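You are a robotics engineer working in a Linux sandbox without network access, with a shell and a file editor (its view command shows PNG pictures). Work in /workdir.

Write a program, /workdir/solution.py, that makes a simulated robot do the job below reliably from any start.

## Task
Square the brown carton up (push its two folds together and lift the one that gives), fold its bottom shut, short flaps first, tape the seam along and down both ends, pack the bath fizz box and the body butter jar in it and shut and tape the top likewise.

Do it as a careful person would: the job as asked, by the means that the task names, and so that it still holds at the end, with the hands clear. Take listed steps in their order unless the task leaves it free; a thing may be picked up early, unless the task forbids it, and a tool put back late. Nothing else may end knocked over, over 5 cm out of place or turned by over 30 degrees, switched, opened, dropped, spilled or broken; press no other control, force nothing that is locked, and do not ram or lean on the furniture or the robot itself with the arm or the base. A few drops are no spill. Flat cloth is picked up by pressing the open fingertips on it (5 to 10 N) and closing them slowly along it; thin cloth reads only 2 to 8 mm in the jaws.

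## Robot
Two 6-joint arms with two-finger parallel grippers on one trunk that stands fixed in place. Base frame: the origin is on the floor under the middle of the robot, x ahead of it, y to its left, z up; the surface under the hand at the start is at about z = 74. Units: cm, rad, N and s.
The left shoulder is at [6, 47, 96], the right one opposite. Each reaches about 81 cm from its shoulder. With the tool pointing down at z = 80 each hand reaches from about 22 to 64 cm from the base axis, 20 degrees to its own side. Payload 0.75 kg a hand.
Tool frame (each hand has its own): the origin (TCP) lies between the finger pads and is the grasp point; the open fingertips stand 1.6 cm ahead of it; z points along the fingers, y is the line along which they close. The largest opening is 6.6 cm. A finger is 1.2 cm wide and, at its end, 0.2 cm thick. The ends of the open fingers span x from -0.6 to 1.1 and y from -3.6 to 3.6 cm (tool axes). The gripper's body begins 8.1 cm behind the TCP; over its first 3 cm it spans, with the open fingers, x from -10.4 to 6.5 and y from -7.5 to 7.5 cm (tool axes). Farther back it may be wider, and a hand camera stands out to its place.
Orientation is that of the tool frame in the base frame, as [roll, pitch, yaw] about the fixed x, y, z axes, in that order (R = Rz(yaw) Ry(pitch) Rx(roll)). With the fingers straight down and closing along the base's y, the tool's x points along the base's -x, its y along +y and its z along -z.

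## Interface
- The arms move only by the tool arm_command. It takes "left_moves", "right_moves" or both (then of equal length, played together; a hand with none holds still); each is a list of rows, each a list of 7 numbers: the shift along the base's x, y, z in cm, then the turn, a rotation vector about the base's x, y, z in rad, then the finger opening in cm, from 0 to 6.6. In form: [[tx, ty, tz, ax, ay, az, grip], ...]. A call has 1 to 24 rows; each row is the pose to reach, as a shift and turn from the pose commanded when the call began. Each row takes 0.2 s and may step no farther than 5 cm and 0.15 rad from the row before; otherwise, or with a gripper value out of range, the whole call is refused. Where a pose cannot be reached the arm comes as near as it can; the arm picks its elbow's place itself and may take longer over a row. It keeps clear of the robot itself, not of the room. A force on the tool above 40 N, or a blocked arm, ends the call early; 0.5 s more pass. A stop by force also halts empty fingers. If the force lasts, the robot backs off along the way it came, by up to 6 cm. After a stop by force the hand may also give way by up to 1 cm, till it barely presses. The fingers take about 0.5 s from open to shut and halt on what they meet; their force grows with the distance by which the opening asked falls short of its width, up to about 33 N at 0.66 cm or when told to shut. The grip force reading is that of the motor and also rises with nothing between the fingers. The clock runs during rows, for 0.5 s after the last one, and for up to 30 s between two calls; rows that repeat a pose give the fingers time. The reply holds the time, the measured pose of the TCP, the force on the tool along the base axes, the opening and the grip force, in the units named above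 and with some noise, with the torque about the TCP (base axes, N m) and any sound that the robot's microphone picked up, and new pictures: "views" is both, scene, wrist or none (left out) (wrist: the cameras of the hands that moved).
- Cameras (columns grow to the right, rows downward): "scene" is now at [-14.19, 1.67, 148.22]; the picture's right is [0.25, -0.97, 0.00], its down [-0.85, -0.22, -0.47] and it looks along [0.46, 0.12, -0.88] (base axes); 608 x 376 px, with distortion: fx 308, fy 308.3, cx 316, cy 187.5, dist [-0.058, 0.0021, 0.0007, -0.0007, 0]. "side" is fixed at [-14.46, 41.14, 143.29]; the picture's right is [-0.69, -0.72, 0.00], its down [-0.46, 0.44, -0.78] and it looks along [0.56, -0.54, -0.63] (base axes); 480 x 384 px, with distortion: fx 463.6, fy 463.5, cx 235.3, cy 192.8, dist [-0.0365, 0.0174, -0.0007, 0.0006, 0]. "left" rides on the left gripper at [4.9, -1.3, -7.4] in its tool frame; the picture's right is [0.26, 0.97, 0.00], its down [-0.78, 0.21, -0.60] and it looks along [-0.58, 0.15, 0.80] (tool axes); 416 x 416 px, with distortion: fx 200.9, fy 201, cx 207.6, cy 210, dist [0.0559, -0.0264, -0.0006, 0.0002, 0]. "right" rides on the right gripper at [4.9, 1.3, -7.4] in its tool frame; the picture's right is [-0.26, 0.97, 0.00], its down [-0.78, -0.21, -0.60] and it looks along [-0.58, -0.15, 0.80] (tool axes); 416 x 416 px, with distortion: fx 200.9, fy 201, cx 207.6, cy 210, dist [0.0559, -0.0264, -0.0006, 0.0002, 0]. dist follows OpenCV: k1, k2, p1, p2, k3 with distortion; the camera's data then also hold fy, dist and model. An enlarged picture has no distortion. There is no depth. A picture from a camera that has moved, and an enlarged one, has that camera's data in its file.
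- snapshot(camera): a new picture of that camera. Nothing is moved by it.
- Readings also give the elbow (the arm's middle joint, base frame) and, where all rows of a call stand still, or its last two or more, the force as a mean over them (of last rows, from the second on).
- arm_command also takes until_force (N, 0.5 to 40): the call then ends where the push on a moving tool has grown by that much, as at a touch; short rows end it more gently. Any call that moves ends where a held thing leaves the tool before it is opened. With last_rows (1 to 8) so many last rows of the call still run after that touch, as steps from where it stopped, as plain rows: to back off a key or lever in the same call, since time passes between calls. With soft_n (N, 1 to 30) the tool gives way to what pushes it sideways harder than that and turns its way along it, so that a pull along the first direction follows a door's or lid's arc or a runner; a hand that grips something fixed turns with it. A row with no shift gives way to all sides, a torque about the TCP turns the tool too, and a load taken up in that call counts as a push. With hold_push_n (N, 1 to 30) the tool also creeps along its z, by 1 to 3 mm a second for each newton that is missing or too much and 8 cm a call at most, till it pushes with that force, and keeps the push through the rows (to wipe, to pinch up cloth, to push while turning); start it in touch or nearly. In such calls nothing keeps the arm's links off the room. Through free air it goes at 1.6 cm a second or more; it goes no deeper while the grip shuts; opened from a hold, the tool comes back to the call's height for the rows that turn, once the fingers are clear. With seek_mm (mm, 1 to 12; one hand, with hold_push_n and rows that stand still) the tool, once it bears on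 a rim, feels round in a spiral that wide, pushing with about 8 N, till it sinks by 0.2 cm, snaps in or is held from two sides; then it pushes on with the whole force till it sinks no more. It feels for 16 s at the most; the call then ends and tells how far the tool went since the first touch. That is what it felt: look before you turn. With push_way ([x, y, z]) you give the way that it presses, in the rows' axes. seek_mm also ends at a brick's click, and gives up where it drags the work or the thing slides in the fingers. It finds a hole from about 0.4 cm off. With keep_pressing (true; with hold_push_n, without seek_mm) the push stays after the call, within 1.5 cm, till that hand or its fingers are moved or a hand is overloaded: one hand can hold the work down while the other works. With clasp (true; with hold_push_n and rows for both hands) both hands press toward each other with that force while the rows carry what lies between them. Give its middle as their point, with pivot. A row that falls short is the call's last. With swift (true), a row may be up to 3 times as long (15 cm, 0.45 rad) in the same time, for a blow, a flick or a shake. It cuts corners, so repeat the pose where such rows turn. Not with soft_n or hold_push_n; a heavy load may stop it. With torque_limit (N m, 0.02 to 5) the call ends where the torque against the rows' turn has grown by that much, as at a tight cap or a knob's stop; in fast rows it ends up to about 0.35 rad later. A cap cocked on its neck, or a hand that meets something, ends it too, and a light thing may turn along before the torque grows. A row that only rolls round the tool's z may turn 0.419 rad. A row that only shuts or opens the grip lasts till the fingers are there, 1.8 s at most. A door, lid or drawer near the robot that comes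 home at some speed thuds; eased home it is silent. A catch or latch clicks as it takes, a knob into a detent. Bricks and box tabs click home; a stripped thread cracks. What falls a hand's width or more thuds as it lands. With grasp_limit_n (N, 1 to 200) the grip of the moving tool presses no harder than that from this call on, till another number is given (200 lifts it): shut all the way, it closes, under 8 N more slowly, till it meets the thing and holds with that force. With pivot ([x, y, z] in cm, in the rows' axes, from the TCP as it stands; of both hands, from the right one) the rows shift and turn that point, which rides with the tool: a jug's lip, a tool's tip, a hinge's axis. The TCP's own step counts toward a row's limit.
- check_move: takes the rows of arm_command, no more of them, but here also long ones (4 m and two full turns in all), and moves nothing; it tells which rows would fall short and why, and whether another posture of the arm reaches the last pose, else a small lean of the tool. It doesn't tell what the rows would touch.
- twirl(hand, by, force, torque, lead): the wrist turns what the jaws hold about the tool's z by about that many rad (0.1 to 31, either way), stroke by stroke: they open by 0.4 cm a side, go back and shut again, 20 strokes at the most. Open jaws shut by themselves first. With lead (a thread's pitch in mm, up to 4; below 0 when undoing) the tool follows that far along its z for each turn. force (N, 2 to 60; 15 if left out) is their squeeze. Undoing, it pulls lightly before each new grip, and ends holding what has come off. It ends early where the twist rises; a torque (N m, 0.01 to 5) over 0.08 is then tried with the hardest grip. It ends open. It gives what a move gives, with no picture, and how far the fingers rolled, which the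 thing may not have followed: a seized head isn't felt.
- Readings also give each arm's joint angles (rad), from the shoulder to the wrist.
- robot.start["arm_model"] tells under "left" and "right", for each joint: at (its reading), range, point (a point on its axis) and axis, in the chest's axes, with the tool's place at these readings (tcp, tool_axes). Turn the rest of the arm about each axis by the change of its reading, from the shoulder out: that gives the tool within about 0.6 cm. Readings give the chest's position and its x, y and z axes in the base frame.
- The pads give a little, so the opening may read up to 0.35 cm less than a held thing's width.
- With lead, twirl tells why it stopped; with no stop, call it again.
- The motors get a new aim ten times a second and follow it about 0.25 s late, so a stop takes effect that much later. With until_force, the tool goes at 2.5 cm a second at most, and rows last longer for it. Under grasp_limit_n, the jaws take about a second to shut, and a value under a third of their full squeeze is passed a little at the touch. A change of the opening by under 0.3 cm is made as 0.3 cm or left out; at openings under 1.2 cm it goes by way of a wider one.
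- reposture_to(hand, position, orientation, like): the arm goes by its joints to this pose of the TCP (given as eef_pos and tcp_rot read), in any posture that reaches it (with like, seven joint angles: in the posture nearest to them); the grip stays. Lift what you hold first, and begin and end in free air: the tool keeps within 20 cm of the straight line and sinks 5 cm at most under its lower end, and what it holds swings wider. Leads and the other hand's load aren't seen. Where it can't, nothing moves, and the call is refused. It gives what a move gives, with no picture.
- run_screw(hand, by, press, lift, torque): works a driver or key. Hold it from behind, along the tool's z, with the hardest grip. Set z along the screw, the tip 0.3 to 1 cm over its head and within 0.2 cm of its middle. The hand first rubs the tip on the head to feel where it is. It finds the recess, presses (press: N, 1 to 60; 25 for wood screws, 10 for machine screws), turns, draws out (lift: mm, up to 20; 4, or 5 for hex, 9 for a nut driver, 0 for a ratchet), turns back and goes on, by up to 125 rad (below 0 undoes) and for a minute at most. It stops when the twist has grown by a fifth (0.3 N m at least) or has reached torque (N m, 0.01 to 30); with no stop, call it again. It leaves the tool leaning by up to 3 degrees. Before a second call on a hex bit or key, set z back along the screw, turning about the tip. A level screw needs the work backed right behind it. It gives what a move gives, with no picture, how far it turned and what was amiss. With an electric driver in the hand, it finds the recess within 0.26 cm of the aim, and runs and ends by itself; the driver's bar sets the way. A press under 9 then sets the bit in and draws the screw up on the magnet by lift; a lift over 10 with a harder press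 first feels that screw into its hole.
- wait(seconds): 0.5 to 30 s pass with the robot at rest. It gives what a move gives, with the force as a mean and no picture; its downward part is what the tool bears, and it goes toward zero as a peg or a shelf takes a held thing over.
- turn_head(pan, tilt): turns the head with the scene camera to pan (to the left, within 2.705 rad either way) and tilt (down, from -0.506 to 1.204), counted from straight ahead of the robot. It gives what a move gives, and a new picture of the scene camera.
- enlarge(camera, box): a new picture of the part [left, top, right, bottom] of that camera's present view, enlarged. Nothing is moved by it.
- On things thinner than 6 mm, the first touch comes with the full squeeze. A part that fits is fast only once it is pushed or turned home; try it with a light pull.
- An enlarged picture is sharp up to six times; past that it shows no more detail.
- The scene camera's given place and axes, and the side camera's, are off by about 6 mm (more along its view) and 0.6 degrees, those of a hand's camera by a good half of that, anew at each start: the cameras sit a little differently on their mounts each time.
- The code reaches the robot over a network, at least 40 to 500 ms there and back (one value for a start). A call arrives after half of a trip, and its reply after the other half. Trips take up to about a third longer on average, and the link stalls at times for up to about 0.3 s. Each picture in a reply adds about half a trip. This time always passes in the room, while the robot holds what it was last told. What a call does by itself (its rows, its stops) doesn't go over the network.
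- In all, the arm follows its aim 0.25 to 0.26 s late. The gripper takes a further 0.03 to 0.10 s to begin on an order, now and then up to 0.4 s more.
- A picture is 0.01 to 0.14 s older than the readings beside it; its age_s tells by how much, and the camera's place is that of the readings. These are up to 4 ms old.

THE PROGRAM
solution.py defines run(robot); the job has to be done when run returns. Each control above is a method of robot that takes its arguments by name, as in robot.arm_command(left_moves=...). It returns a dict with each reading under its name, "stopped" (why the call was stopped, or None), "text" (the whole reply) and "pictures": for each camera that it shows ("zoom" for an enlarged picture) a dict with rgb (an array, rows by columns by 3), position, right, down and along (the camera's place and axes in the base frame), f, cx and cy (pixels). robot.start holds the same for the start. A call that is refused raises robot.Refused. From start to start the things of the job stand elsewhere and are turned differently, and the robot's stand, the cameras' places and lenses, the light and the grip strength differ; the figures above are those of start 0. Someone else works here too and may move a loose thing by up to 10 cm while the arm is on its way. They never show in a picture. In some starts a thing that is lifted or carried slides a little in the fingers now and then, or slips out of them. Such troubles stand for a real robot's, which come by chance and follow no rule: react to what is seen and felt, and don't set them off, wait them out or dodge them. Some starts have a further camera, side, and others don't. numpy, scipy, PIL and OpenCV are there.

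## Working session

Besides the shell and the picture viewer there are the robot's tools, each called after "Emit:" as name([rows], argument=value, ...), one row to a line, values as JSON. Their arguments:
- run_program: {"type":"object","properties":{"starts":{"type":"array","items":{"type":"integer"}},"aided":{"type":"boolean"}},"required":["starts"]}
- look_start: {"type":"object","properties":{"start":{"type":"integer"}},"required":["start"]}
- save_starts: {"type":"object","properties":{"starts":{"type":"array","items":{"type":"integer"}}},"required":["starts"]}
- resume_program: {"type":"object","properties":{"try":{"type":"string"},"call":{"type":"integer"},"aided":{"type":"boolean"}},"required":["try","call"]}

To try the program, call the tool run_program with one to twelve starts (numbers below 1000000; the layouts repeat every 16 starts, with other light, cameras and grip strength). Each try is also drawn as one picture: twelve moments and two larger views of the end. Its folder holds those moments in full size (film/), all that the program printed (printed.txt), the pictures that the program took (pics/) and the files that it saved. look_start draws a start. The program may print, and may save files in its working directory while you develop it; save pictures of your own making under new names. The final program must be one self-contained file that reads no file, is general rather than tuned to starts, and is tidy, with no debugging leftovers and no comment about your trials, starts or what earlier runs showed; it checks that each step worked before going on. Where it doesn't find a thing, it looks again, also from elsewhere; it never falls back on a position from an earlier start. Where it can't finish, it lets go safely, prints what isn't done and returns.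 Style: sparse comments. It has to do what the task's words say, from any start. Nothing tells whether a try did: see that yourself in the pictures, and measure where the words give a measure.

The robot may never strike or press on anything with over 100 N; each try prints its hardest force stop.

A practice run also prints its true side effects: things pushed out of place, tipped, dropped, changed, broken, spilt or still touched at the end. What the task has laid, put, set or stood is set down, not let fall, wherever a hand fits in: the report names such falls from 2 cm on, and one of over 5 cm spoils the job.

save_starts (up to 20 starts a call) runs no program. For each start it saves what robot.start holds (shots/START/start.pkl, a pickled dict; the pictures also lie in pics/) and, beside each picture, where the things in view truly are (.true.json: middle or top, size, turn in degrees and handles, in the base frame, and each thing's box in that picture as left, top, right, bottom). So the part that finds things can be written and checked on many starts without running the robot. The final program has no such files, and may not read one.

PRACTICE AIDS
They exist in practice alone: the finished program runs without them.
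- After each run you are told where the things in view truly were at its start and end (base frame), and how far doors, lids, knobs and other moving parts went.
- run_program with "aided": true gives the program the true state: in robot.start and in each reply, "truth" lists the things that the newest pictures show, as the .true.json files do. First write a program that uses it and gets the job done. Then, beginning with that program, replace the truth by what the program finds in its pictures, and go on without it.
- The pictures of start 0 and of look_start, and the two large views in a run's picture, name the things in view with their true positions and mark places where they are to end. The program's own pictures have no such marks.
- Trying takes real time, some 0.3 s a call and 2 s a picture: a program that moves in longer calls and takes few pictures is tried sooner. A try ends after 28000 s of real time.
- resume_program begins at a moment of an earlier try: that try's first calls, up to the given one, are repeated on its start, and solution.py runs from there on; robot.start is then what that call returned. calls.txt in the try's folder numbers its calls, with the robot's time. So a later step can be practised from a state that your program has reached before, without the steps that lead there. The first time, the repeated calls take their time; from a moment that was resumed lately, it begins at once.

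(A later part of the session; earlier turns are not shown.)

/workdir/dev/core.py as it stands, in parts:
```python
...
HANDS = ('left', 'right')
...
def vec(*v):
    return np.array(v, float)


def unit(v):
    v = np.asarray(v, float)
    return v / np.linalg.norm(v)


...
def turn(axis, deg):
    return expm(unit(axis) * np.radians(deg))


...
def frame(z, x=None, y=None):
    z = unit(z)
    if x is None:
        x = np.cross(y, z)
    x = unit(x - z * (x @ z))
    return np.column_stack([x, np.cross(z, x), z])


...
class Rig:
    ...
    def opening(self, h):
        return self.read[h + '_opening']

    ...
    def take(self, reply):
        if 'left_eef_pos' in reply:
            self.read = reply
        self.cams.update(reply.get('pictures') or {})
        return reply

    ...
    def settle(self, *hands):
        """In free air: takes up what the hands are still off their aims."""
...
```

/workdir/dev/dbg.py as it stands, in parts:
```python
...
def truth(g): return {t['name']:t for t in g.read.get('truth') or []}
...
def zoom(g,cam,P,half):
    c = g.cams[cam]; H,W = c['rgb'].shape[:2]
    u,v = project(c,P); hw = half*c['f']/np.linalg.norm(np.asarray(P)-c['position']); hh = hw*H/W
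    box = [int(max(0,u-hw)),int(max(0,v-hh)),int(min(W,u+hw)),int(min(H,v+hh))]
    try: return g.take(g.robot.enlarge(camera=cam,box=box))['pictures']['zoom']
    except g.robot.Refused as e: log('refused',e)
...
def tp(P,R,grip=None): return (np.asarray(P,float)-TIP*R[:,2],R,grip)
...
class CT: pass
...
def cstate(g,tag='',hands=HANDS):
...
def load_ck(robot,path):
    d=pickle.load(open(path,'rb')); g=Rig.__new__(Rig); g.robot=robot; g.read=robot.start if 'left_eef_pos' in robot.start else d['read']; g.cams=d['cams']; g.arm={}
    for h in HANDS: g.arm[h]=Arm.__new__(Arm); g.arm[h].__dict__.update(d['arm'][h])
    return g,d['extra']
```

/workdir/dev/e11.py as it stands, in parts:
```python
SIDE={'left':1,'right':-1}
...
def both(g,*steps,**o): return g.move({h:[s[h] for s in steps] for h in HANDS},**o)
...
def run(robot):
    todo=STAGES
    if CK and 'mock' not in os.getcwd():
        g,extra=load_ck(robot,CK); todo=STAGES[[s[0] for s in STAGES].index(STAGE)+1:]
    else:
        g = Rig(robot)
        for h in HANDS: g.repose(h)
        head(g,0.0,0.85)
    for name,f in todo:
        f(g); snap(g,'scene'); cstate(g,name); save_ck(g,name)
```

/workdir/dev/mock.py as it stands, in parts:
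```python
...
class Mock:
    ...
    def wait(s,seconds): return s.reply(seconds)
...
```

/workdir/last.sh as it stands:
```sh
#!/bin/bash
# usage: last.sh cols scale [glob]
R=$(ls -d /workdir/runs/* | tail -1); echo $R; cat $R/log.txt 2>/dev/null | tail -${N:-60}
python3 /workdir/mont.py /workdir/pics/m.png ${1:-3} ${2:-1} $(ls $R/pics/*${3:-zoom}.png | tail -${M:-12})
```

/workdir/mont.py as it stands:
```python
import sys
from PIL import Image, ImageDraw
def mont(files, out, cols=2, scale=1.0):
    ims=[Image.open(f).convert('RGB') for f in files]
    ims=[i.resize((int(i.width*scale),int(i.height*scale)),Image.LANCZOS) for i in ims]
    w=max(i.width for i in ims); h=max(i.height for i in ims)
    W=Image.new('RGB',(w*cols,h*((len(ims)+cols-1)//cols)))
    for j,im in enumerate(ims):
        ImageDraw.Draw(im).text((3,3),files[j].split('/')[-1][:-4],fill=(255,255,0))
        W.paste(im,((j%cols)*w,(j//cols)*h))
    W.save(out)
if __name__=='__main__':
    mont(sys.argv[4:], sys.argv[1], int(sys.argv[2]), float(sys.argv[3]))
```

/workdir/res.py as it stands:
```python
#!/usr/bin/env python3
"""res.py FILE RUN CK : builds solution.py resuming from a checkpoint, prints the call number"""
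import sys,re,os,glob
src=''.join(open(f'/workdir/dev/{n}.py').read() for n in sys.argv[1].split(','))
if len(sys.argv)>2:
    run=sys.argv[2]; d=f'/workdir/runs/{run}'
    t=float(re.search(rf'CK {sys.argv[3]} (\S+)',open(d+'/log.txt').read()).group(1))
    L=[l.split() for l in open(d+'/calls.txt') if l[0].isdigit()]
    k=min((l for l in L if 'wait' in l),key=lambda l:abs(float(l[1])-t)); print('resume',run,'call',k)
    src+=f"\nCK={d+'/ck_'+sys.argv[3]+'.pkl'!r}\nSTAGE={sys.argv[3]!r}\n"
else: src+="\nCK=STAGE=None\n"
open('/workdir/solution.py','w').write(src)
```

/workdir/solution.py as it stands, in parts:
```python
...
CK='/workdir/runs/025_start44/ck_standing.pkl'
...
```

```bash
cd /workdir && ./last.sh 3 0.9 | cut -c1-210
```

```text
/workdir/runs/026_start44
begin t=82 c=35.5,-6.5,85.9 e1=-1.00,-0.01,0.00 top=-0.00,0.00,-1.00 th=85 B[-0 0 0 0] T[0 0 0 0] | l 36.0,9.5,100.0 e=-0.1,0.2,-0.3 F=11,-6,-7 | r 35.8,-22.6,100.4 e=-0.2,-0.1,0.1 F=-3,2,-8 
rebent t=91 c=35.5,-6.5,85.9 e1=-1.00,-0.01,0.00 top=-0.00,0.00,-1.00 th=85 B[-0 0 0 0] T[0 0 0 0] | l 22.9,-6.4,98.3 e=-0.1,0.0,0.0 F=-4,15,-4 | r 48.2,-6.6,98.3 e=0.0,0.1,0.1 F=-20,-16,-7 
ready t=93 c=35.5,-6.5,85.9 e1=-1.00,-0.01,0.00 top=-0.00,0.00,-1.00 th=85 B[-0 0 0 0] T[0 0 0 0] | l 22.9,-6.6,94.2 e=0.0,0.1,-0.5 F=1,-3,-1 | r 48.5,-6.4,94.7 e=0.3,-0.1,0.1 F=-19,-14,-4 
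f 30 t=96 c=35.7,-7.1,85.9 e1=-1.00,0.02,0.00 top=-0.00,0.00,-1.00 th=80 B[-1 -0 16 20] T[0 1 0 0] | l 26.0,-7.1,94.8 e=-1.1,-0.4,0.3 F=-11,14,0 | r 44.8,-7.0,94.7 e=0.9,-0.6,0.3 F=22,12,2 
f 60 t=99 c=35.7,-7.2,85.9 e1=-1.00,0.04,0.00 top=-0.00,0.00,-1.00 th=82 B[-5 -5 44 43] T[0 1 0 0] | l 27.9,-7.5,93.8 e=-1.2,-0.8,1.0 F=-6,-2,11 | r 43.0,-7.0,93.8 e=1.1,-0.6,1.1 F=20,10,5 
f 90 t=101 c=36.1,-7.0,85.9 e1=-1.00,0.05,0.00 top=-0.00,-0.00,-1.00 th=86 B[-6 -6 72 70] T[2 -0 0 0] | l 29.6,-7.2,91.9 e=-0.4,-0.5,1.8 F=-5,1,17 | r 42.0,-6.8,91.8 e=1.0,-0.4,1.6 F=10,0,20 
back t=104 c=36.0,-6.8,85.9 e1=-1.00,0.07,0.00 top=-0.00,0.00,-1.00 th=86 B[-1 -2 36 34] T[2 -0 0 0] | l 25.8,-6.6,95.0 e=-0.0,0.1,0.1 F=6,-17,-0 | r 45.4,-6.7,94.7 e=0.2,-0.3,-0.2 F=-15,-12,-4 
later t=107 c=36.0,-6.8,85.9 e1=-1.00,0.07,0.00 top=-0.00,0.00,-1.00 th=86 B[-1 -2 36 34] T[2 -0 0 0] | l 25.8,-6.6,95.0 e=-0.0,0.1,0.0 F=7,-18,-0 | r 45.5,-6.7,94.7 e=0.3,-0.3,-0.2 F=-17,-12,-4 
f 30 t=108 c=36.0,-6.8,85.9 e1=-1.00,0.07,0.00 top=-0.00,0.00,-1.00 th=86 B[-1 -2 36 34] T[2 -0 0 0] | l 27.1,-6.7,94.5 e=0.1,0.0,0.0 F=-6,15,-2 | r 44.1,-6.5,94.5 e=0.1,-0.1,0.0 F=15,14,2 
f 60 t=110 c=35.9,-7.0,85.9 e1=-1.00,0.08,0.00 top=-0.00,0.00,-1.00 th=86 B[-2 -2 54 54] T[1 0 0 0] | l 28.7,-7.0,93.2 e=-0.4,-0.3,0.5 F=-2,-2,6 | r 42.3,-6.7,93.3 e=0.4,-0.2,0.6 F=17,12,2 
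f 90 t=112 c=36.0,-6.9,85.9 e1=-1.00,0.09,-0.00 top=0.00,-0.00,-1.00 th=86 B[-4 -4 75 73] T[1 0 0 0] | l 29.6,-7.0,91.7 e=-0.4,-0.3,1.6 F=-5,0,16 | r 41.6,-6.5,91.6 e=0.6,-0.0,1.4 F=5,2,15 
back t=136 c=36.0,-6.9,85.9 e1=-0.99,0.11,-0.00 top=0.00,0.00,-1.00 th=87 B[-1 -1 45 43] T[1 0 0 0] | l 25.8,-6.5,95.0 e=-0.0,0.2,0.1 F=6,-16,-0 | r 45.5,-6.7,94.7 e=0.3,-0.3,-0.2 F=-15,-12,-5 
later t=140 c=36.0,-6.9,85.9 e1=-0.99,0.11,-0.00 top=0.00,0.00,-1.00 th=87 B[-1 -1 45 43] T[1 0 0 0] | l 25.8,-6.5,95.0 e=-0.0,0.2,0.1 F=6,-17,-0 | r 45.5,-6.8,94.7 e=0.3,-0.3,-0.2 F=-14,-12,-4 
f 30 t=141 c=36.0,-6.9,85.9 e1=-0.99,0.11,-0.00 top=0.00,0.00,-1.00 th=87 B[-1 -1 45 43] T[1 0 0 0] | l 27.1,-6.7,94.5 e=0.0,0.0,0.0 F=-6,15,-2 | r 44.0,-6.5,94.5 e=0.1,-0.0,0.1 F=17,14,2 
f 60 t=143 c=35.8,-7.0,85.9 e1=-0.99,0.11,-0.00 top=0.00,-0.00,-1.00 th=87 B[-1 -1 59 56] T[1 1 0 0] | l 29.0,-6.8,93.0 e=-0.2,-0.2,0.3 F=-4,5,2 | r 42.2,-6.5,93.2 e=0.3,-0.1,0.5 F=16,13,2 
f 108 t=147 c=35.9,-7.4,85.9 e1=-0.99,0.12,0.00 top=-0.00,0.00,-1.00 th=87 B[-3 -1 82 78] T[-2 3 0 0] | l 29.6,-7.3,91.2 e=-0.2,-0.6,2.6 F=-2,-0,21 | r 41.7,-6.2,91.2 e=0.5,0.2,2.6 F=0,0,26 
back t=150 c=35.9,-7.3,85.9 e1=-0.99,0.15,-0.00 top=0.00,0.00,-1.00 th=89 B[-2 -1 47 44] T[-0 2 0 0] | l 26.1,-6.5,95.0 e=-0.0,0.2,0.1 F=7,-17,-1 | r 45.2,-6.7,94.6 e=0.3,-0.3,-0.3 F=-16,-12,-5 
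later t=154 c=35.9,-7.3,85.9 e1=-0.99,0.15,-0.00 top=0.00,0.00,-1.00 th=89 B[-2 -1 47 44] T[-0 2 0 0] | l 26.1,-6.5,95.0 e=-0.0,0.2,0.1 F=6,-18,0 | r 45.2,-6.7,94.6 e=0.3,-0.3,-0.2 F=-15,-12,-4 
f 30 t=155 c=35.9,-7.3,85.9 e1=-0.99,0.15,-0.00 top=0.00,0.00,-1.00 th=89 B[-2 -1 47 44] T[-0 2 0 0] | l 27.2,-6.7,94.6 e=0.1,-0.0,0.1 F=-6,15,-2 | r 44.0,-6.5,94.5 e=0.1,-0.1,-0.0 F=16,14,2 
f 60 t=157 c=35.7,-7.3,85.9 e1=-0.99,0.17,0.00 top=-0.00,0.00,-1.00 th=89 B[-2 -1 59 56] T[-0 1 0 0] | l 29.1,-6.8,93.1 e=-0.0,-0.2,0.3 F=-3,4,3 | r 42.2,-6.5,93.1 e=0.3,-0.0,0.4 F=15,12,1 
f 108 t=161 c=35.8,-7.3,85.9 e1=-0.98,0.18,-0.00 top=0.00,0.00,-1.00 th=90 B[-2 -3 108 103] T[0 0 0 0] | l 29.7,-6.8,89.2 e=-0.2,-0.2,0.6 F=2,-4,8 | r 41.4,-6.3,88.9 e=0.2,0.2,0.4 F=4,4,9 
back t=185 c=35.7,-7.4,85.9 e1=-0.98,0.21,0.00 top=-0.00,-0.00,-1.00 th=90 B[-2 -1 66 62] T[0 0 0 0] | l 26.1,-6.5,95.0 e=0.1,0.2,0.1 F=5,-17,0 | r 45.2,-6.7,94.6 e=0.3,-0.3,-0.3 F=-16,-11,-4 
later t=189 c=35.7,-7.4,85.9 e1=-0.98,0.21,0.00 top=-0.00,-0.00,-1.00 th=90 B[-2 -1 66 62] T[0 0 0 0] | l 26.1,-6.5,95.0 e=0.1,0.2,0.1 F=7,-17,-0 | r 45.3,-6.7,94.6 e=0.3,-0.3,-0.3 F=-16,-12,-4 
shorts t=190 c=35.7,-7.4,85.9 e1=-0.98,0.21,0.00 top=-0.00,-0.00,-1.00 th=90 B[-2 -1 66 62] T[0 0 0 0] | l 26.8,-6.5,100.8 e=0.1,0.2,0.2 F=-0,-0,-7 | r 44.5,-6.7,100.8 e=0.2,-0.2,0.2 F=-1,-1,-8 
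CK shorts 191.4
begin t=191 c=35.7,-7.4,85.9 e1=-0.98,0.21,0.00 top=-0.00,-0.00,-1.00 th=90 B[-2 -1 66 62] T[0 0 0 0] | l 26.8,-6.5,101.0 e=0.1,0.2,0.3 F=-0,-0,-7 | r 44.5,-6.7,100.9 e=0.2,-0.2,0.2 F=-1,-2,-8 
f 0 t=202 c=35.8,-7.3,85.9 e1=-0.98,0.20,0.00 top=-0.00,-0.00,-1.00 th=90 B[4 5 66 62] T[0 0 0 0] | l 37.5,0.7,95.3 e=0.1,0.2,-0.1 F=-11,15,-4 | r 34.1,-15.3,95.5 e=0.0,0.0,0.1 F=-9,-10,-3 
f 8 t=203 c=35.8,-7.1,85.9 e1=-0.98,0.21,-0.00 top=0.00,-0.00,-1.00 th=90 B[5 6 66 62] T[2 0 0 0] | l 38.1,0.6,95.3 e=0.8,0.8,-0.1 F=-10,21,-2 | r 34.5,-15.1,95.2 e=0.2,-0.5,-0.1 F=-11,-18,-1 
f 16 t=204 c=35.8,-6.8,85.9 e1=-0.98,0.22,0.00 top=-0.00,-0.00,-1.00 th=90 B[6 6 66 62] T[3 0 0 0] | l 38.8,0.8,95.0 e=1.6,1.7,-0.3 F=-10,30,-2 | r 35.0,-15.0,95.0 e=0.6,-1.1,-0.3 F=-12,-26,-0 
f 24 t=205 c=35.7,-6.5,85.9 e1=-0.97,0.23,0.00 top=-0.00,-0.00,-1.00 th=90 B[6 6 66 62] T[4 0 0 0] | l 39.6,0.8,94.7 e=2.5,2.4,-0.4 F=-8,36,-2 | r 35.3,-14.8,94.5 e=0.8,-1.6,-0.5 F=-14,-33,1 
f 32 t=206 c=35.4,-5.4,85.9 e1=-0.94,0.34,0.00 top=-0.00,0.00,-1.00 th=90 B[6 6 66 62] T[2 0 0 0] | l 41.0,1.1,94.4 e=4.0,3.4,-0.4 F=-3,38,0 | r 35.2,-14.1,94.1 e=0.5,-1.5,-0.6 F=-17,-35,2 
f 45 t=208 c=36.7,-4.3,85.9 e1=-0.88,0.47,-0.00 top=0.00,0.00,-1.00 th=90 B[6 6 66 62] T[2 -0 0 0] | l 43.0,1.4,94.4 e=6.2,4.6,0.3 F=5,40,2 | r 34.8,-12.8,93.4 e=-0.0,-1.1,-0.7 F=-20,-30,2 
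f 60 t=209 c=37.2,-3.8,85.9 e1=-0.86,0.52,0.00 top=-0.00,0.00,-1.00 th=90 B[6 5 66 62] T[2 -1 0 0] | l 43.8,1.7,94.3 e=-0.0,0.0,-0.1 F=-6,7,-4 | r 35.0,-12.2,93.3 e=0.0,0.0,-0.0 F=2,2,1  STOP
back t=218 c=33.3,-6.3,85.9 e1=-0.96,0.28,0.00 top=-0.00,0.00,-1.00 th=90 B[1 1 66 62] T[1 1 0 0] | l 37.5,1.2,96.9 e=-0.2,-0.5,1.7 F=13,-13,2 | r 33.8,-16.5,96.1 e=-0.1,0.1,0.9 F=10,8,1 
longs t=218 c=33.3,-6.3,85.9 e1=-0.96,0.28,0.00 top=-0.00,0.00,-1.00 th=90 B[1 1 66 62] T[1 1 0 0] | l 37.5,1.2,96.9 e=-0.2,-0.5,1.7 F=13,-13,2 | r 33.8,-16.5,96.1 e=-0.1,0.1,0.9 F=10,8,1 
CK longs 219.7
```

View /workdir/pics/m.png

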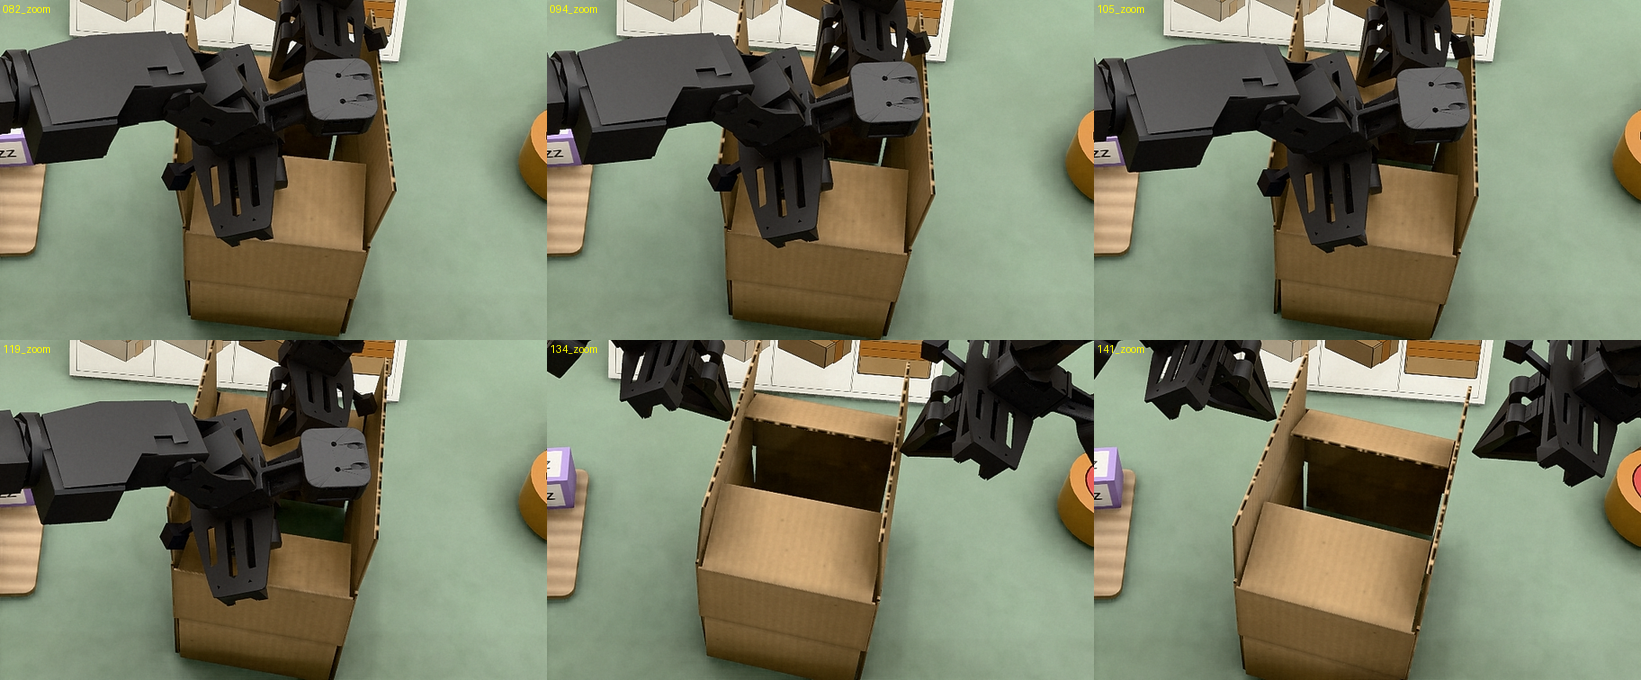

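```bash
cd /workdir && cat > dev/e13.py <<'E'
def carton(g,tag=''):
    t=cstate(g,tag)
    if 'mock' in os.getcwd(): t=CT(); t.c=vec(35.7,-7.4,85.9); t.R=turn(Z,-12)@np.diag([-1.,1,-1])[:,[0,2,1]]; t.th=np.pi/2
    U=unit(vec(*t.R[:2,0],0)); U*=np.sign(U[0]); return t.c,U,np.cross(Z,U)
END={'left':-1,'right':1}
def crease_pose(c,U,V,f,r=4,up=0,w=None):
    out={}; a=np.radians(f)
    for h,e in END.items():
        s=SIDE[h]; inw=-e*U; M=turn(U,-s*(18 if e>0 else 5)); up_=M@Z; t=np.radians(25)
        z=inw*np.sin(t)-up_*np.cos(t); R=frame(z,x=M@(s*V)); across=inw*np.cos(t)+up_*np.sin(t)
        A=r*np.sin(a)-0.3*np.cos(a); H=r*np.cos(a)+0.3*np.sin(a)
        o=w or (6 if f<=95 else min(6,(A+0.2)/np.cos(t)))
        P=c+e*U*10.68+Z*(3.9+up+H)+inw*A-across*o/2
        out[h]=tp(P,R,o)
    return out
def over(g):
    c,U,V=carton(g,'begin'); pose=lambda *a,**k: crease_pose(c,U,V,*a,**k)
    both(g,pose(50,up=6),free=True); both(g,pose(50,up=1)); g.settle(*HANDS); cstate(g,'ready')
    def fold(to,hold,frm):
        for f in list(range(frm,to,15))+[to]:
            ok=both(g,pose(f),speed=4)
            if f in(90,to): cstate(g,f'f {f}')
            if not ok: break
        if hold: g.take(g.robot.wait(seconds=hold))
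        cstate(g,f'held {hold} o={g.opening("left")},{g.opening("right")} gf={g.read["left_gripper_force"]},{g.read["right_gripper_force"]}'); zoom(g,'scene',c,26)
        both(g,*[pose(f) for f in range(to-15,59,-15)],speed=6); cstate(g,'back')
    fold(135,0,60); fold(150,0,75); fold(165,0,75); fold(165,15,75)
    both(g,pose(60,up=8)); g.take(g.robot.wait(seconds=20)); cstate(g,'later')
def longs(g):
    c,U,V=carton(g,'begin')
    def pose(f,r=5.2,up=0):
        out={}; a=np.radians(f)
        for h,s in SIDE.items():
            R=frame(turn(U,-s*33)@-Z,x=-s*V)
            P=c+s*V*7.7+Z*(4.3+up)+r*(Z*np.cos(a)-s*V*np.sin(a))+0.35*(s*V*np.cos(a)+Z*np.sin(a))
            out[h]=tp(P,R,0)
        return out
    both(g,pose(-25,up=7),free=True); both(g,pose(-25)); g.settle(*HANDS)
    for f in (0,15,30,45,60,75,90):
        ok=both(g,pose(f),speed=3); t=cstate(g,f'f {f}')
        if f in (30,90): zoom(g,'scene',c,26)
        if not ok or (f>=30 and t and t.fl.get(('front','bottom'),90)<f-20): break
    g.take(g.robot.wait(seconds=5))
    both(g,*[pose(f) for f in range(f-15,14,-15)],speed=6); cstate(g,'back'); zoom(g,'scene',c,26)
STAGES=[('lying',square),('standing',stand),('shorts',None),('over',over),('longs',longs)]
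E
cat >> dev/dbg.py <<'E'
def mock_resume(robot,path):
    g,extra=load_ck(robot,path)
    for h in HANDS: robot.q[h]=g.arm[h].q; robot.cmd[h]=g.arm[h].sent
    return g,extra
E
python3 - <<'E'
s=open('/workdir/dev/e11.py').read()
s=s.replace("""    if CK and 'mock' not in os.getcwd():
        g,extra=load_ck(robot,CK);""","""    if CK:
        g,extra=(mock_resume if 'mock' in os.getcwd() else load_ck)(robot,CK);""")
open('/workdir/dev/e11.py','w').write(s)
E
./res.py core,dbg,e11,e13 026_start44 shorts && python3 dev/mock.py 12 2>&1 | tail -5
```

```text
resume 026_start44 call ['100', '191.4', 's', 'wait']
MOCK miss right [46.17 -9.53 99.39]
calls 55 clock 98
left qmin [ 0.76  0.36  1.05 -0.44  0.95 -0.37] qmax [1.36 0.63 1.37 0.57 1.31 2.04]
right qmin [ 0.55 -0.16  0.5   0.34  0.72 -0.95] qmax [0.72 0.89 2.09 0.58 1.84 2.22]
```

```bash
cd /workdir && sed -i 's/both(g,pose(50,up=6),free=True)/both(g,pose(50,up=4),free=True)/; s/both(g,pose(60,up=8))/both(g,pose(60,up=5))/' dev/e13.py && ./res.py core,dbg,e11,e13 026_start44 shorts && python3 dev/mock.py 12 2>&1 | tail -5
```

```text
resume 026_start44 call ['100', '191.4', 's', 'wait']
calls 55 clock 98
left qmin [ 0.76  0.36  1.14 -0.44  0.95 -0.33] qmax [1.36 0.63 1.37 0.57 1.26 2.04]
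right qmin [ 0.55 -0.19  0.61  0.34  0.72 -0.95] qmax [0.72 0.86 2.09 0.58 1.77 2.22]
```

Emit:
resume_program(try="026_start44", call=100, aided=true)

```text
start 44: the program ran to its end; ended at 296 s after 54 calls; force stops 1, the hardest at 40 N; side effects: order carton back bottom is still touched; order carton front bottom is still touched; picture: runs/027_start44/film.png
truly, at the start (base frame, cm): brown carton middle [34.7, -1.9, 74.2], turned -87.0 degrees; bath fizz box middle [46.5, 24.7, 77.4], turned -86.0 degrees; brown carton inside top [31.0, -2.1, 81.8], turned -87.0 degrees; body butter jar middle [37.4, 24.5, 77.6], turned -89.0 degrees; brown carton left wall middle [34.6, 1.1, 74.8], turned to 2.0 degrees (shut 90.0, open 0.0); order board middle [41.7, 24.6, 74.4], turned -89.0 degrees; brown carton left top flap middle [42.3, 1.5, 74.8], turned to 0.0 degrees (shut 90.0, open 0.0); brown carton left bottom flap middle [26.9, 0.6, 74.8], turned to 0.0 degrees (shut 90.0, open 0.0); brown carton front top flap middle [42.9, -1.5, 74.2], turned to 0.0 degrees (shut 90.0, open 0.0); brown carton front bottom flap middle [26.6, -2.4, 74.2], turned to 0.0 degrees (shut 90.0, open 0.0); brown carton back wall middle [35.6, -16.9, 75.1], turned to 178.0 degrees (shut 90.0, open 0.0); brown carton back top flap middle [43.7, -16.5, 75.1], turned to 0.0 degrees (shut 90.0, open 0.0); brown carton back bottom flap middle [27.4, -17.4, 75.1], turned to 0.0 degrees (shut 90.0, open 0.0); brown carton right wall middle [35.7, -19.9, 74.4], turned to 2.0 degrees (shut 90.0, open 0.0); brown carton right top flap middle [43.5, -19.5, 74.4], turned to -0.0 degrees (shut 90.0, open 0.0); brown carton right bottom flap middle [28.0, -20.3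, 74.4], turned to -0.0 degrees (shut 90.0, open 0.0)
truly, at the end (base frame, cm): brown carton middle [35.8, 0.5, 85.9], turned 169.0 degrees; bath fizz box middle [46.5, 24.7, 77.4], turned -86.0 degrees; brown carton inside top [34.3, -7.0, 89.6], turned 169.0 degrees; body butter jar middle [37.4, 24.5, 77.6], turned -89.0 degrees; brown carton back bottom flap middle [33.2, -13.8, 93.9], turned to 12.4 degrees (shut 90.0, open 0.0); brown carton front bottom flap middle [35.6, -0.4, 93.9], turned to 14.1 degrees (shut 90.0, open 0.0); brown carton back wall middle [33.0, -14.6, 85.9], turned to 89.5 degrees (shut 90.0, open 0.0); brown carton left bottom flap middle [41.2, -8.4, 90.5], turned to 79.8 degrees (shut 90.0, open 0.0); brown carton right bottom flap middle [27.6, -5.7, 90.4], turned to 81.7 degrees (shut 90.0, open 0.0); brown carton left wall middle [44.9, -9.1, 85.9], turned to 90.5 degrees (shut 90.0, open 0.0); brown carton right wall middle [23.9, -5.0, 85.9], turned to 90.5 degrees (shut 90.0, open 0.0); brown carton back top flap middle [33.0, -14.6, 77.8], turned to 0.5 degrees (shut 90.0, open 0.0); brown carton front top flap middle [35.8, 0.5, 77.8], turned to 0.8 degrees (shut 90.0, open 0.0); brown carton left top flap middle [44.9, -9.1, 78.2], turned to 0.0 degrees (shut 90.0, open 0.0); brown carton right top flap middle [23.9, -5.0, 78.2], turned to 0.5 degrees (shut 90.0, open 0.0); order board middle [41.7, 24.6, 74.4], turned -89.0 degrees
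truly, parts that move: brown carton left wall turns from 90 (shut) to 0 (open) degrees: 2 at the start, 2 to 90.5 on the way, 90.5 at the end; brown carton left top flap turns from 90 (shut) to 0 (open) degrees: 0 at the start, 0 to 0 on the way, 0 at the end; brown carton left bottom flap turns from 90 (shut) to 0 (open) degrees: 0 at the start, 0 to 141 on the way, 79.8 at the end; brown carton front top flap turns from 90 (shut) to 0 (open) degrees: 0 at the start, -2.8 to 2.8 on the way, 0.8 at the end; brown carton front bottom flap turns from 90 (shut) to 0 (open) degrees: 0 at the start, -5.9 to 14.3 on the way, 14.1 at the end; brown carton back wall turns from 90 (shut) to 0 (open) degrees: 178 at the start, 89.5 to 178 on the way, 89.5 at the end; brown carton back top flap turns from 90 (shut) to 0 (open) degrees: 0 at the start, -1.6 to 3.7 on the way, 0.5 at the end; brown carton back bottom flap turns from 90 (shut) to 0 (open) degrees: 0 at the start, -7.5 to 17.7 on the way, 12.4 at the end
```

```bash
cd /workdir && ./last.sh 4 0.7 | cut -c1-230
```

```text
/workdir/runs/027_start44
begin t=191 c=35.8,-7.5,85.9 e1=-0.98,0.21,-0.00 top=0.00,-0.00,-1.00 th=90 B[-2 -2 67 62] T[0 0 0 0] | l 26.8,-6.6,100.9 e=0.2,0.1,0.3 F=0,0,-7 | r 44.6,-6.6,100.9 e=0.2,-0.2,0.2 F=-2,-1,-8 
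ready t=195 c=35.8,-7.5,85.9 e1=-0.98,0.21,-0.00 top=0.00,-0.00,-1.00 th=90 B[-2 -2 67 62] T[0 0 0 0] | l 25.5,-5.2,92.2 e=0.1,0.1,-0.1 F=-3,13,-2 | r 45.9,-9.0,92.7 e=-0.2,0.3,0.3 F=5,4,-4 
f 90 t=198 c=35.9,-7.5,85.9 e1=-0.98,0.21,-0.00 top=0.00,0.00,-1.00 th=90 B[-2 -2 93 78] T[0 0 0 0] | l 26.6,-5.6,88.9 e=0.1,0.0,0.1 F=-1,1,6 | r 45.0,-8.7,89.6 e=-0.1,0.3,0.7 F=22,12,2 
f 135 t=202 c=35.7,-7.6,85.9 e1=-0.98,0.18,-0.00 top=0.00,-0.00,-1.00 th=90 B[-2 -2 133 125] T[1 0 0 0] | l 26.6,-5.8,86.8 e=-0.0,-0.2,0.4 F=1,-5,8 | r 45.1,-8.7,87.2 e=0.3,0.4,0.7 F=-10,-7,7 
held 0 o=3.71,3.67 gf=1.9,1.0 t=202 c=35.7,-7.6,85.9 e1=-0.98,0.18,-0.00 top=0.00,-0.00,-1.00 th=90 B[-2 -2 133 125] T[1 0 0 0] | l 26.6,-5.8,86.8 e=-0.0,-0.2,0.4 F=1,-5,8 | r 45.1,-8.7,87.2 e=0.3,0.4,0.7 F=-10,-7,7 
back t=204 c=35.6,-7.4,85.9 e1=-0.98,0.19,0.00 top=0.00,0.00,-1.00 th=90 B[-2 -2 74 69] T[1 0 0 0] | l 25.8,-5.4,91.0 e=-0.1,0.0,0.2 F=0,1,-6 | r 45.6,-9.1,90.8 e=-0.1,0.1,-0.1 F=-21,-12,-2 
f 90 t=206 c=35.6,-7.4,85.9 e1=-0.98,0.19,-0.00 top=0.00,0.00,-1.00 th=90 B[-2 -2 93 80] T[1 0 0 0] | l 26.6,-5.6,89.0 e=0.1,0.0,0.1 F=-1,-3,6 | r 44.9,-8.7,89.4 e=-0.1,0.3,0.5 F=22,13,1 
f 150 t=212 c=36.0,-7.6,85.9 e1=-0.98,0.18,-0.00 top=0.00,-0.00,-1.00 th=89 B[-1 -2 146 141] T[1 0 0 0] | l 26.5,-5.7,86.6 e=-0.0,0.0,-0.0 F=1,-4,1 | r 45.5,-8.9,86.8 e=-0.1,0.0,-0.0 F=-3,-2,-1  STOP
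held 0 o=2.66,2.63 gf=2.1,2.0 t=212 c=36.0,-7.6,85.9 e1=-0.98,0.18,-0.00 top=0.00,-0.00,-1.00 th=89 B[-1 -2 146 141] T[1 0 0 0] | l 26.5,-5.7,86.6 e=-0.0,0.0,-0.0 F=1,-4,1 | r 45.5,-8.9,86.8 e=-0.1,0.0,-0.0 F=-3,-2,-1  STOP
back t=214 c=35.9,-7.7,85.9 e1=-0.98,0.18,0.00 top=-0.00,-0.00,-1.00 th=89 B[-1 -1 82 78] T[1 0 0 0] | l 25.9,-5.9,92.2 e=0.0,-0.4,1.4 F=1,1,-7 | r 46.0,-9.0,92.0 e=0.2,0.2,1.2 F=-22,-13,-4 
f 90 t=216 c=35.9,-7.7,85.9 e1=-0.98,0.18,0.00 top=-0.00,-0.00,-1.00 th=89 B[-1 -1 82 78] T[1 0 0 0] | l 26.8,-5.9,90.1 e=0.3,-0.2,1.3 F=-1,-3,5 | r 45.2,-8.6,90.4 e=0.1,0.4,1.5 F=22,14,1 
held 0 o=2.74,2.7 gf=1.7,2.9 t=222 c=36.0,-7.8,85.9 e1=-0.99,0.17,0.00 top=-0.00,0.00,-1.00 th=89 B[-1 -1 136 125] T[1 0 0 0] | l 26.5,-6.0,87.6 e=-0.0,0.1,-0.0 F=-0,-2,1 | r 45.5,-8.7,87.9 e=0.0,0.0,0.0 F=-7,-5,-1  STOP
back t=224 c=35.9,-7.7,85.9 e1=-0.98,0.18,0.00 top=-0.00,-0.00,-1.00 th=89 B[-1 -1 82 78] T[2 0 0 0] | l 26.0,-5.8,92.3 e=0.1,-0.3,1.5 F=0,0,-7 | r 45.9,-8.9,92.2 e=0.1,0.3,1.4 F=-21,-13,-3 
f 90 t=226 c=35.9,-7.7,85.9 e1=-0.98,0.18,0.00 top=-0.00,-0.00,-1.00 th=89 B[-1 -1 82 78] T[2 0 0 0] | l 26.8,-5.8,90.0 e=0.2,-0.2,1.2 F=0,-3,5 | r 45.2,-8.5,90.5 e=0.1,0.5,1.6 F=23,14,2 
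held 15 o=2.77,2.74 gf=1.5,1.7 t=246 c=36.0,-7.8,85.9 e1=-0.98,0.18,0.00 top=-0.00,-0.00,-1.00 th=89 B[-1 -1 138 123] T[2 -0 0 0] | l 26.5,-5.9,87.3 e=0.0,0.0,0.0 F=1,-3,1 | r 45.5,-8.6,88.0 e=-0.0,0.1,-0.0 F=-7,-4,-1 
back t=249 c=35.9,-7.8,85.9 e1=-0.98,0.19,0.00 top=-0.00,-0.00,-1.00 th=89 B[-1 -1 82 78] T[2 -0 0 0] | l 26.0,-5.9,92.4 e=0.1,-0.4,1.6 F=-0,-0,-7 | r 45.9,-8.8,92.1 e=0.2,0.4,1.2 F=-20,-12,-4 
later t=271 c=35.9,-7.8,85.9 e1=-0.98,0.19,0.00 top=-0.00,-0.00,-1.00 th=89 B[-1 -1 82 78] T[2 -0 0 0] | l 25.9,-5.9,97.4 e=0.0,-0.3,1.6 F=2,-2,-6 | r 45.9,-8.7,97.2 e=0.1,0.4,1.3 F=-24,-14,-8 
over t=271 c=35.9,-7.8,85.9 e1=-0.98,0.19,0.00 top=-0.00,-0.00,-1.00 th=89 B[-1 -1 82 78] T[2 -0 0 0] | l 25.9,-5.9,97.4 e=0.0,-0.3,1.6 F=2,-2,-6 | r 45.9,-8.7,97.2 e=0.1,0.4,1.3 F=-24,-14,-8 
CK over 272.0
begin t=272 c=35.9,-7.8,85.9 e1=-0.98,0.19,0.00 top=-0.00,-0.00,-1.00 th=89 B[-1 -1 82 78] T[2 -0 0 0] | l 25.9,-5.9,97.4 e=0.0,-0.3,1.6 F=1,-1,-7 | r 45.9,-8.7,97.2 e=0.1,0.4,1.3 F=-23,-14,-7 
f 0 t=282 c=35.9,-7.8,85.9 e1=-0.98,0.19,0.00 top=-0.00,-0.00,-1.00 th=89 B[4 5 82 78] T[2 -0 0 0] | l 37.8,0.1,96.4 e=0.3,0.0,1.0 F=-11,14,-3 | r 34.5,-15.8,95.9 e=0.1,-0.1,0.5 F=-10,-9,-4 
f 15 t=284 c=35.9,-7.7,85.9 e1=-0.98,0.20,0.00 top=-0.00,-0.00,-1.00 th=90 B[12 14 82 79] T[2 -0 0 0] | l 38.0,-0.8,96.4 e=0.8,0.4,1.1 F=-10,17,-3 | r 35.0,-14.7,95.9 e=0.3,-0.3,0.6 F=-9,-13,1 
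f 30 t=285 c=36.0,-7.5,85.9 e1=-0.98,0.20,0.00 top=-0.00,-0.00,-1.00 th=90 B[14 18 82 79] T[3 -1 0 0] | l 39.3,-1.1,96.2 e=2.3,1.4,1.4 F=-7,27,2 | r 35.8,-14.4,95.4 e=0.9,-1.2,0.6 F=-11,-26,4 
f 45 t=287 c=35.8,-6.8,85.9 e1=-0.97,0.24,-0.00 top=-0.00,-0.00,-1.00 th=90 B[14 17 82 80] T[2 -2 0 0] | l 40.7,-0.7,95.6 e=0.0,0.1,-0.0 F=2,2,0 | r 36.7,-14.2,94.8 e=0.0,0.0,0.0 F=4,-0,2  STOP
back t=294 c=34.4,-7.0,85.9 e1=-0.98,0.19,0.00 top=-0.00,0.00,-1.00 th=90 B[14 12 82 80] T[1 0 0 0] | l 37.6,-1.1,97.3 e=0.4,0.2,2.0 F=14,-11,3 | r 34.5,-14.5,95.6 e=-0.2,-0.1,0.2 F=9,6,-1 
longs t=294 c=34.4,-7.0,85.9 e1=-0.98,0.19,0.00 top=-0.00,0.00,-1.00 th=90 B[14 12 82 80] T[1 0 0 0] | l 37.6,-1.1,97.3 e=0.4,0.2,2.0 F=14,-11,3 | r 34.5,-14.5,95.6 e=-0.2,-0.1,0.2 F=9,6,-1 
CK longs 296.0
```

View /workdir/pics/m.png

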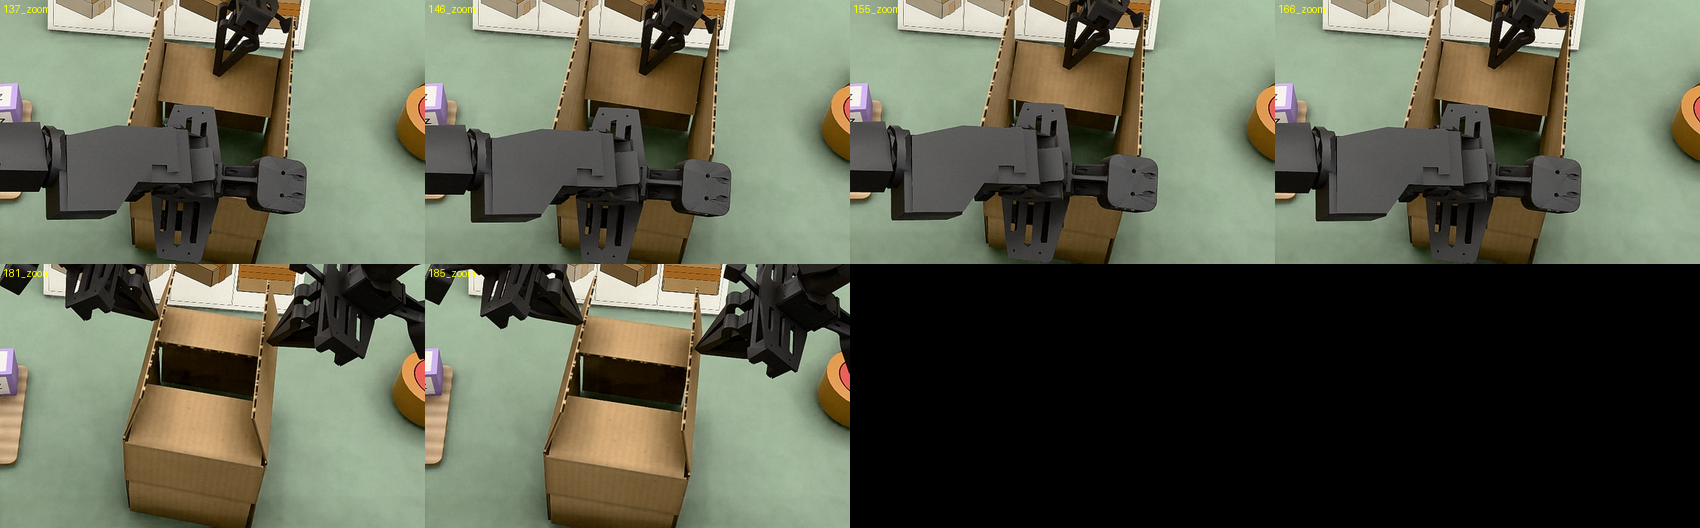

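```bash
cd /workdir && python3 - <<'E'
import json
for l in open('runs/027_start44/truth.jsonl'):
    d=json.loads(l)
    if d['r'].get('stopped'): print(d['tag'],'|',d['r']['stopped'],'|',d['r']['text'][:300].replace('\n',' / '))
E
cat runs/027_start44/printed.txt | head; sed -n 135,160p runs/027_start44/calls.txt
```

```text
f 150 | stopped in row 1 (right hand): the held thing left the tool; the commanded pose is now the measured one | clock: 212.0 / left_eef_pos: [25.86, -5.44, 88.02] / left_tcp_rot: [2.697, 0.099, 1.351] / left_force: [0.7, -3.7, 1.4] / left_ft_torque: [0.1, 0.03, 0.03] / left_opening: 2.66 / left_gripper_force: 2.1 / left_joint angles: [1.332, 0.621, 0.0, 1.323, -0.438, 0.951, -0.223] / left_elbow: [11.29, 25.3, 116.87] / right_
held 0 o=2.66,2.63 gf=2.1,2.0 | stopped in row 1 (right hand): the held thing left the tool; the commanded pose is now the measured one | clock: 212.0 / left_eef_pos: [25.86, -5.44, 88.02] / left_tcp_rot: [2.697, 0.099, 1.351] / left_force: [0.7, -3.7, 1.4] / left_ft_torque: [0.1, 0.03, 0.03] / left_opening: 2.66 / left_gripper_force: 2.1 / left_joint angles: [1.332, 0.621, 0.0, 1.323, -0.438, 0.951, -0.223] / left_elbow: [11.29, 25.3, 116.87] / right_
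held 0 o=2.74,2.7 gf=1.7,2.9 | stopped in row 1 (left hand): the held thing left the tool; the commanded pose is now the measured one | clock: 221.5 / left_eef_pos: [25.84, -5.68, 89.0] / left_tcp_rot: [2.681, 0.12, 1.346] / left_force: [-0.2, -1.9, 0.9] / left_ft_torque: [0.06, 0.04, 0.03] / left_opening: 2.74 / left_gripper_force: 1.7 / left_joint angles: [1.335, 0.602, 0.0, 1.328, -0.449, 0.941, -0.215] / left_elbow: [11.09, 25.69, 117.31] / right
f 45 | stopped in row 3 (right hand): the force on the tool passed its limit at 40 N (the readings are from after the stop); the commanded pose is now the measured one | clock: 286.9 / left_eef_pos: [40.79, 0.13, 96.99] / left_tcp_rot: [-3.112, -0.532, -1.712] / left_force: [1.7, 2.1, 0.4] / left_ft_torque: [-0.23, -0.09, 0.12] / left_opening: 0.0 / left_gripper_force: 23.9 / left_joint angles: [0.801, 0.581, 0.0, 1.11, 0.442, 1.121, 2.108] / left_elbow: [20.91, 31.58, 117.79] / righ
135 246.6 s enlarge
136 249.0 s arm_command
137 250.0 s arm_command
138 270.6 s wait
139 270.8 s snapshot
140 272.0 s wait
141 277.5 s arm_command
142 278.9 s arm_command
143 280.2 s arm_command
144 281.1 s arm_command
145 282.5 s arm_command
146 283.8 s arm_command
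147 285.1 s arm_command
148 285.3 s enlarge
149 286.9 s arm_command
150 292.5 s wait
151 294.4 s arm_command
152 294.6 s enlarge
153 294.8 s snapshot
154 296.0 s wait
```

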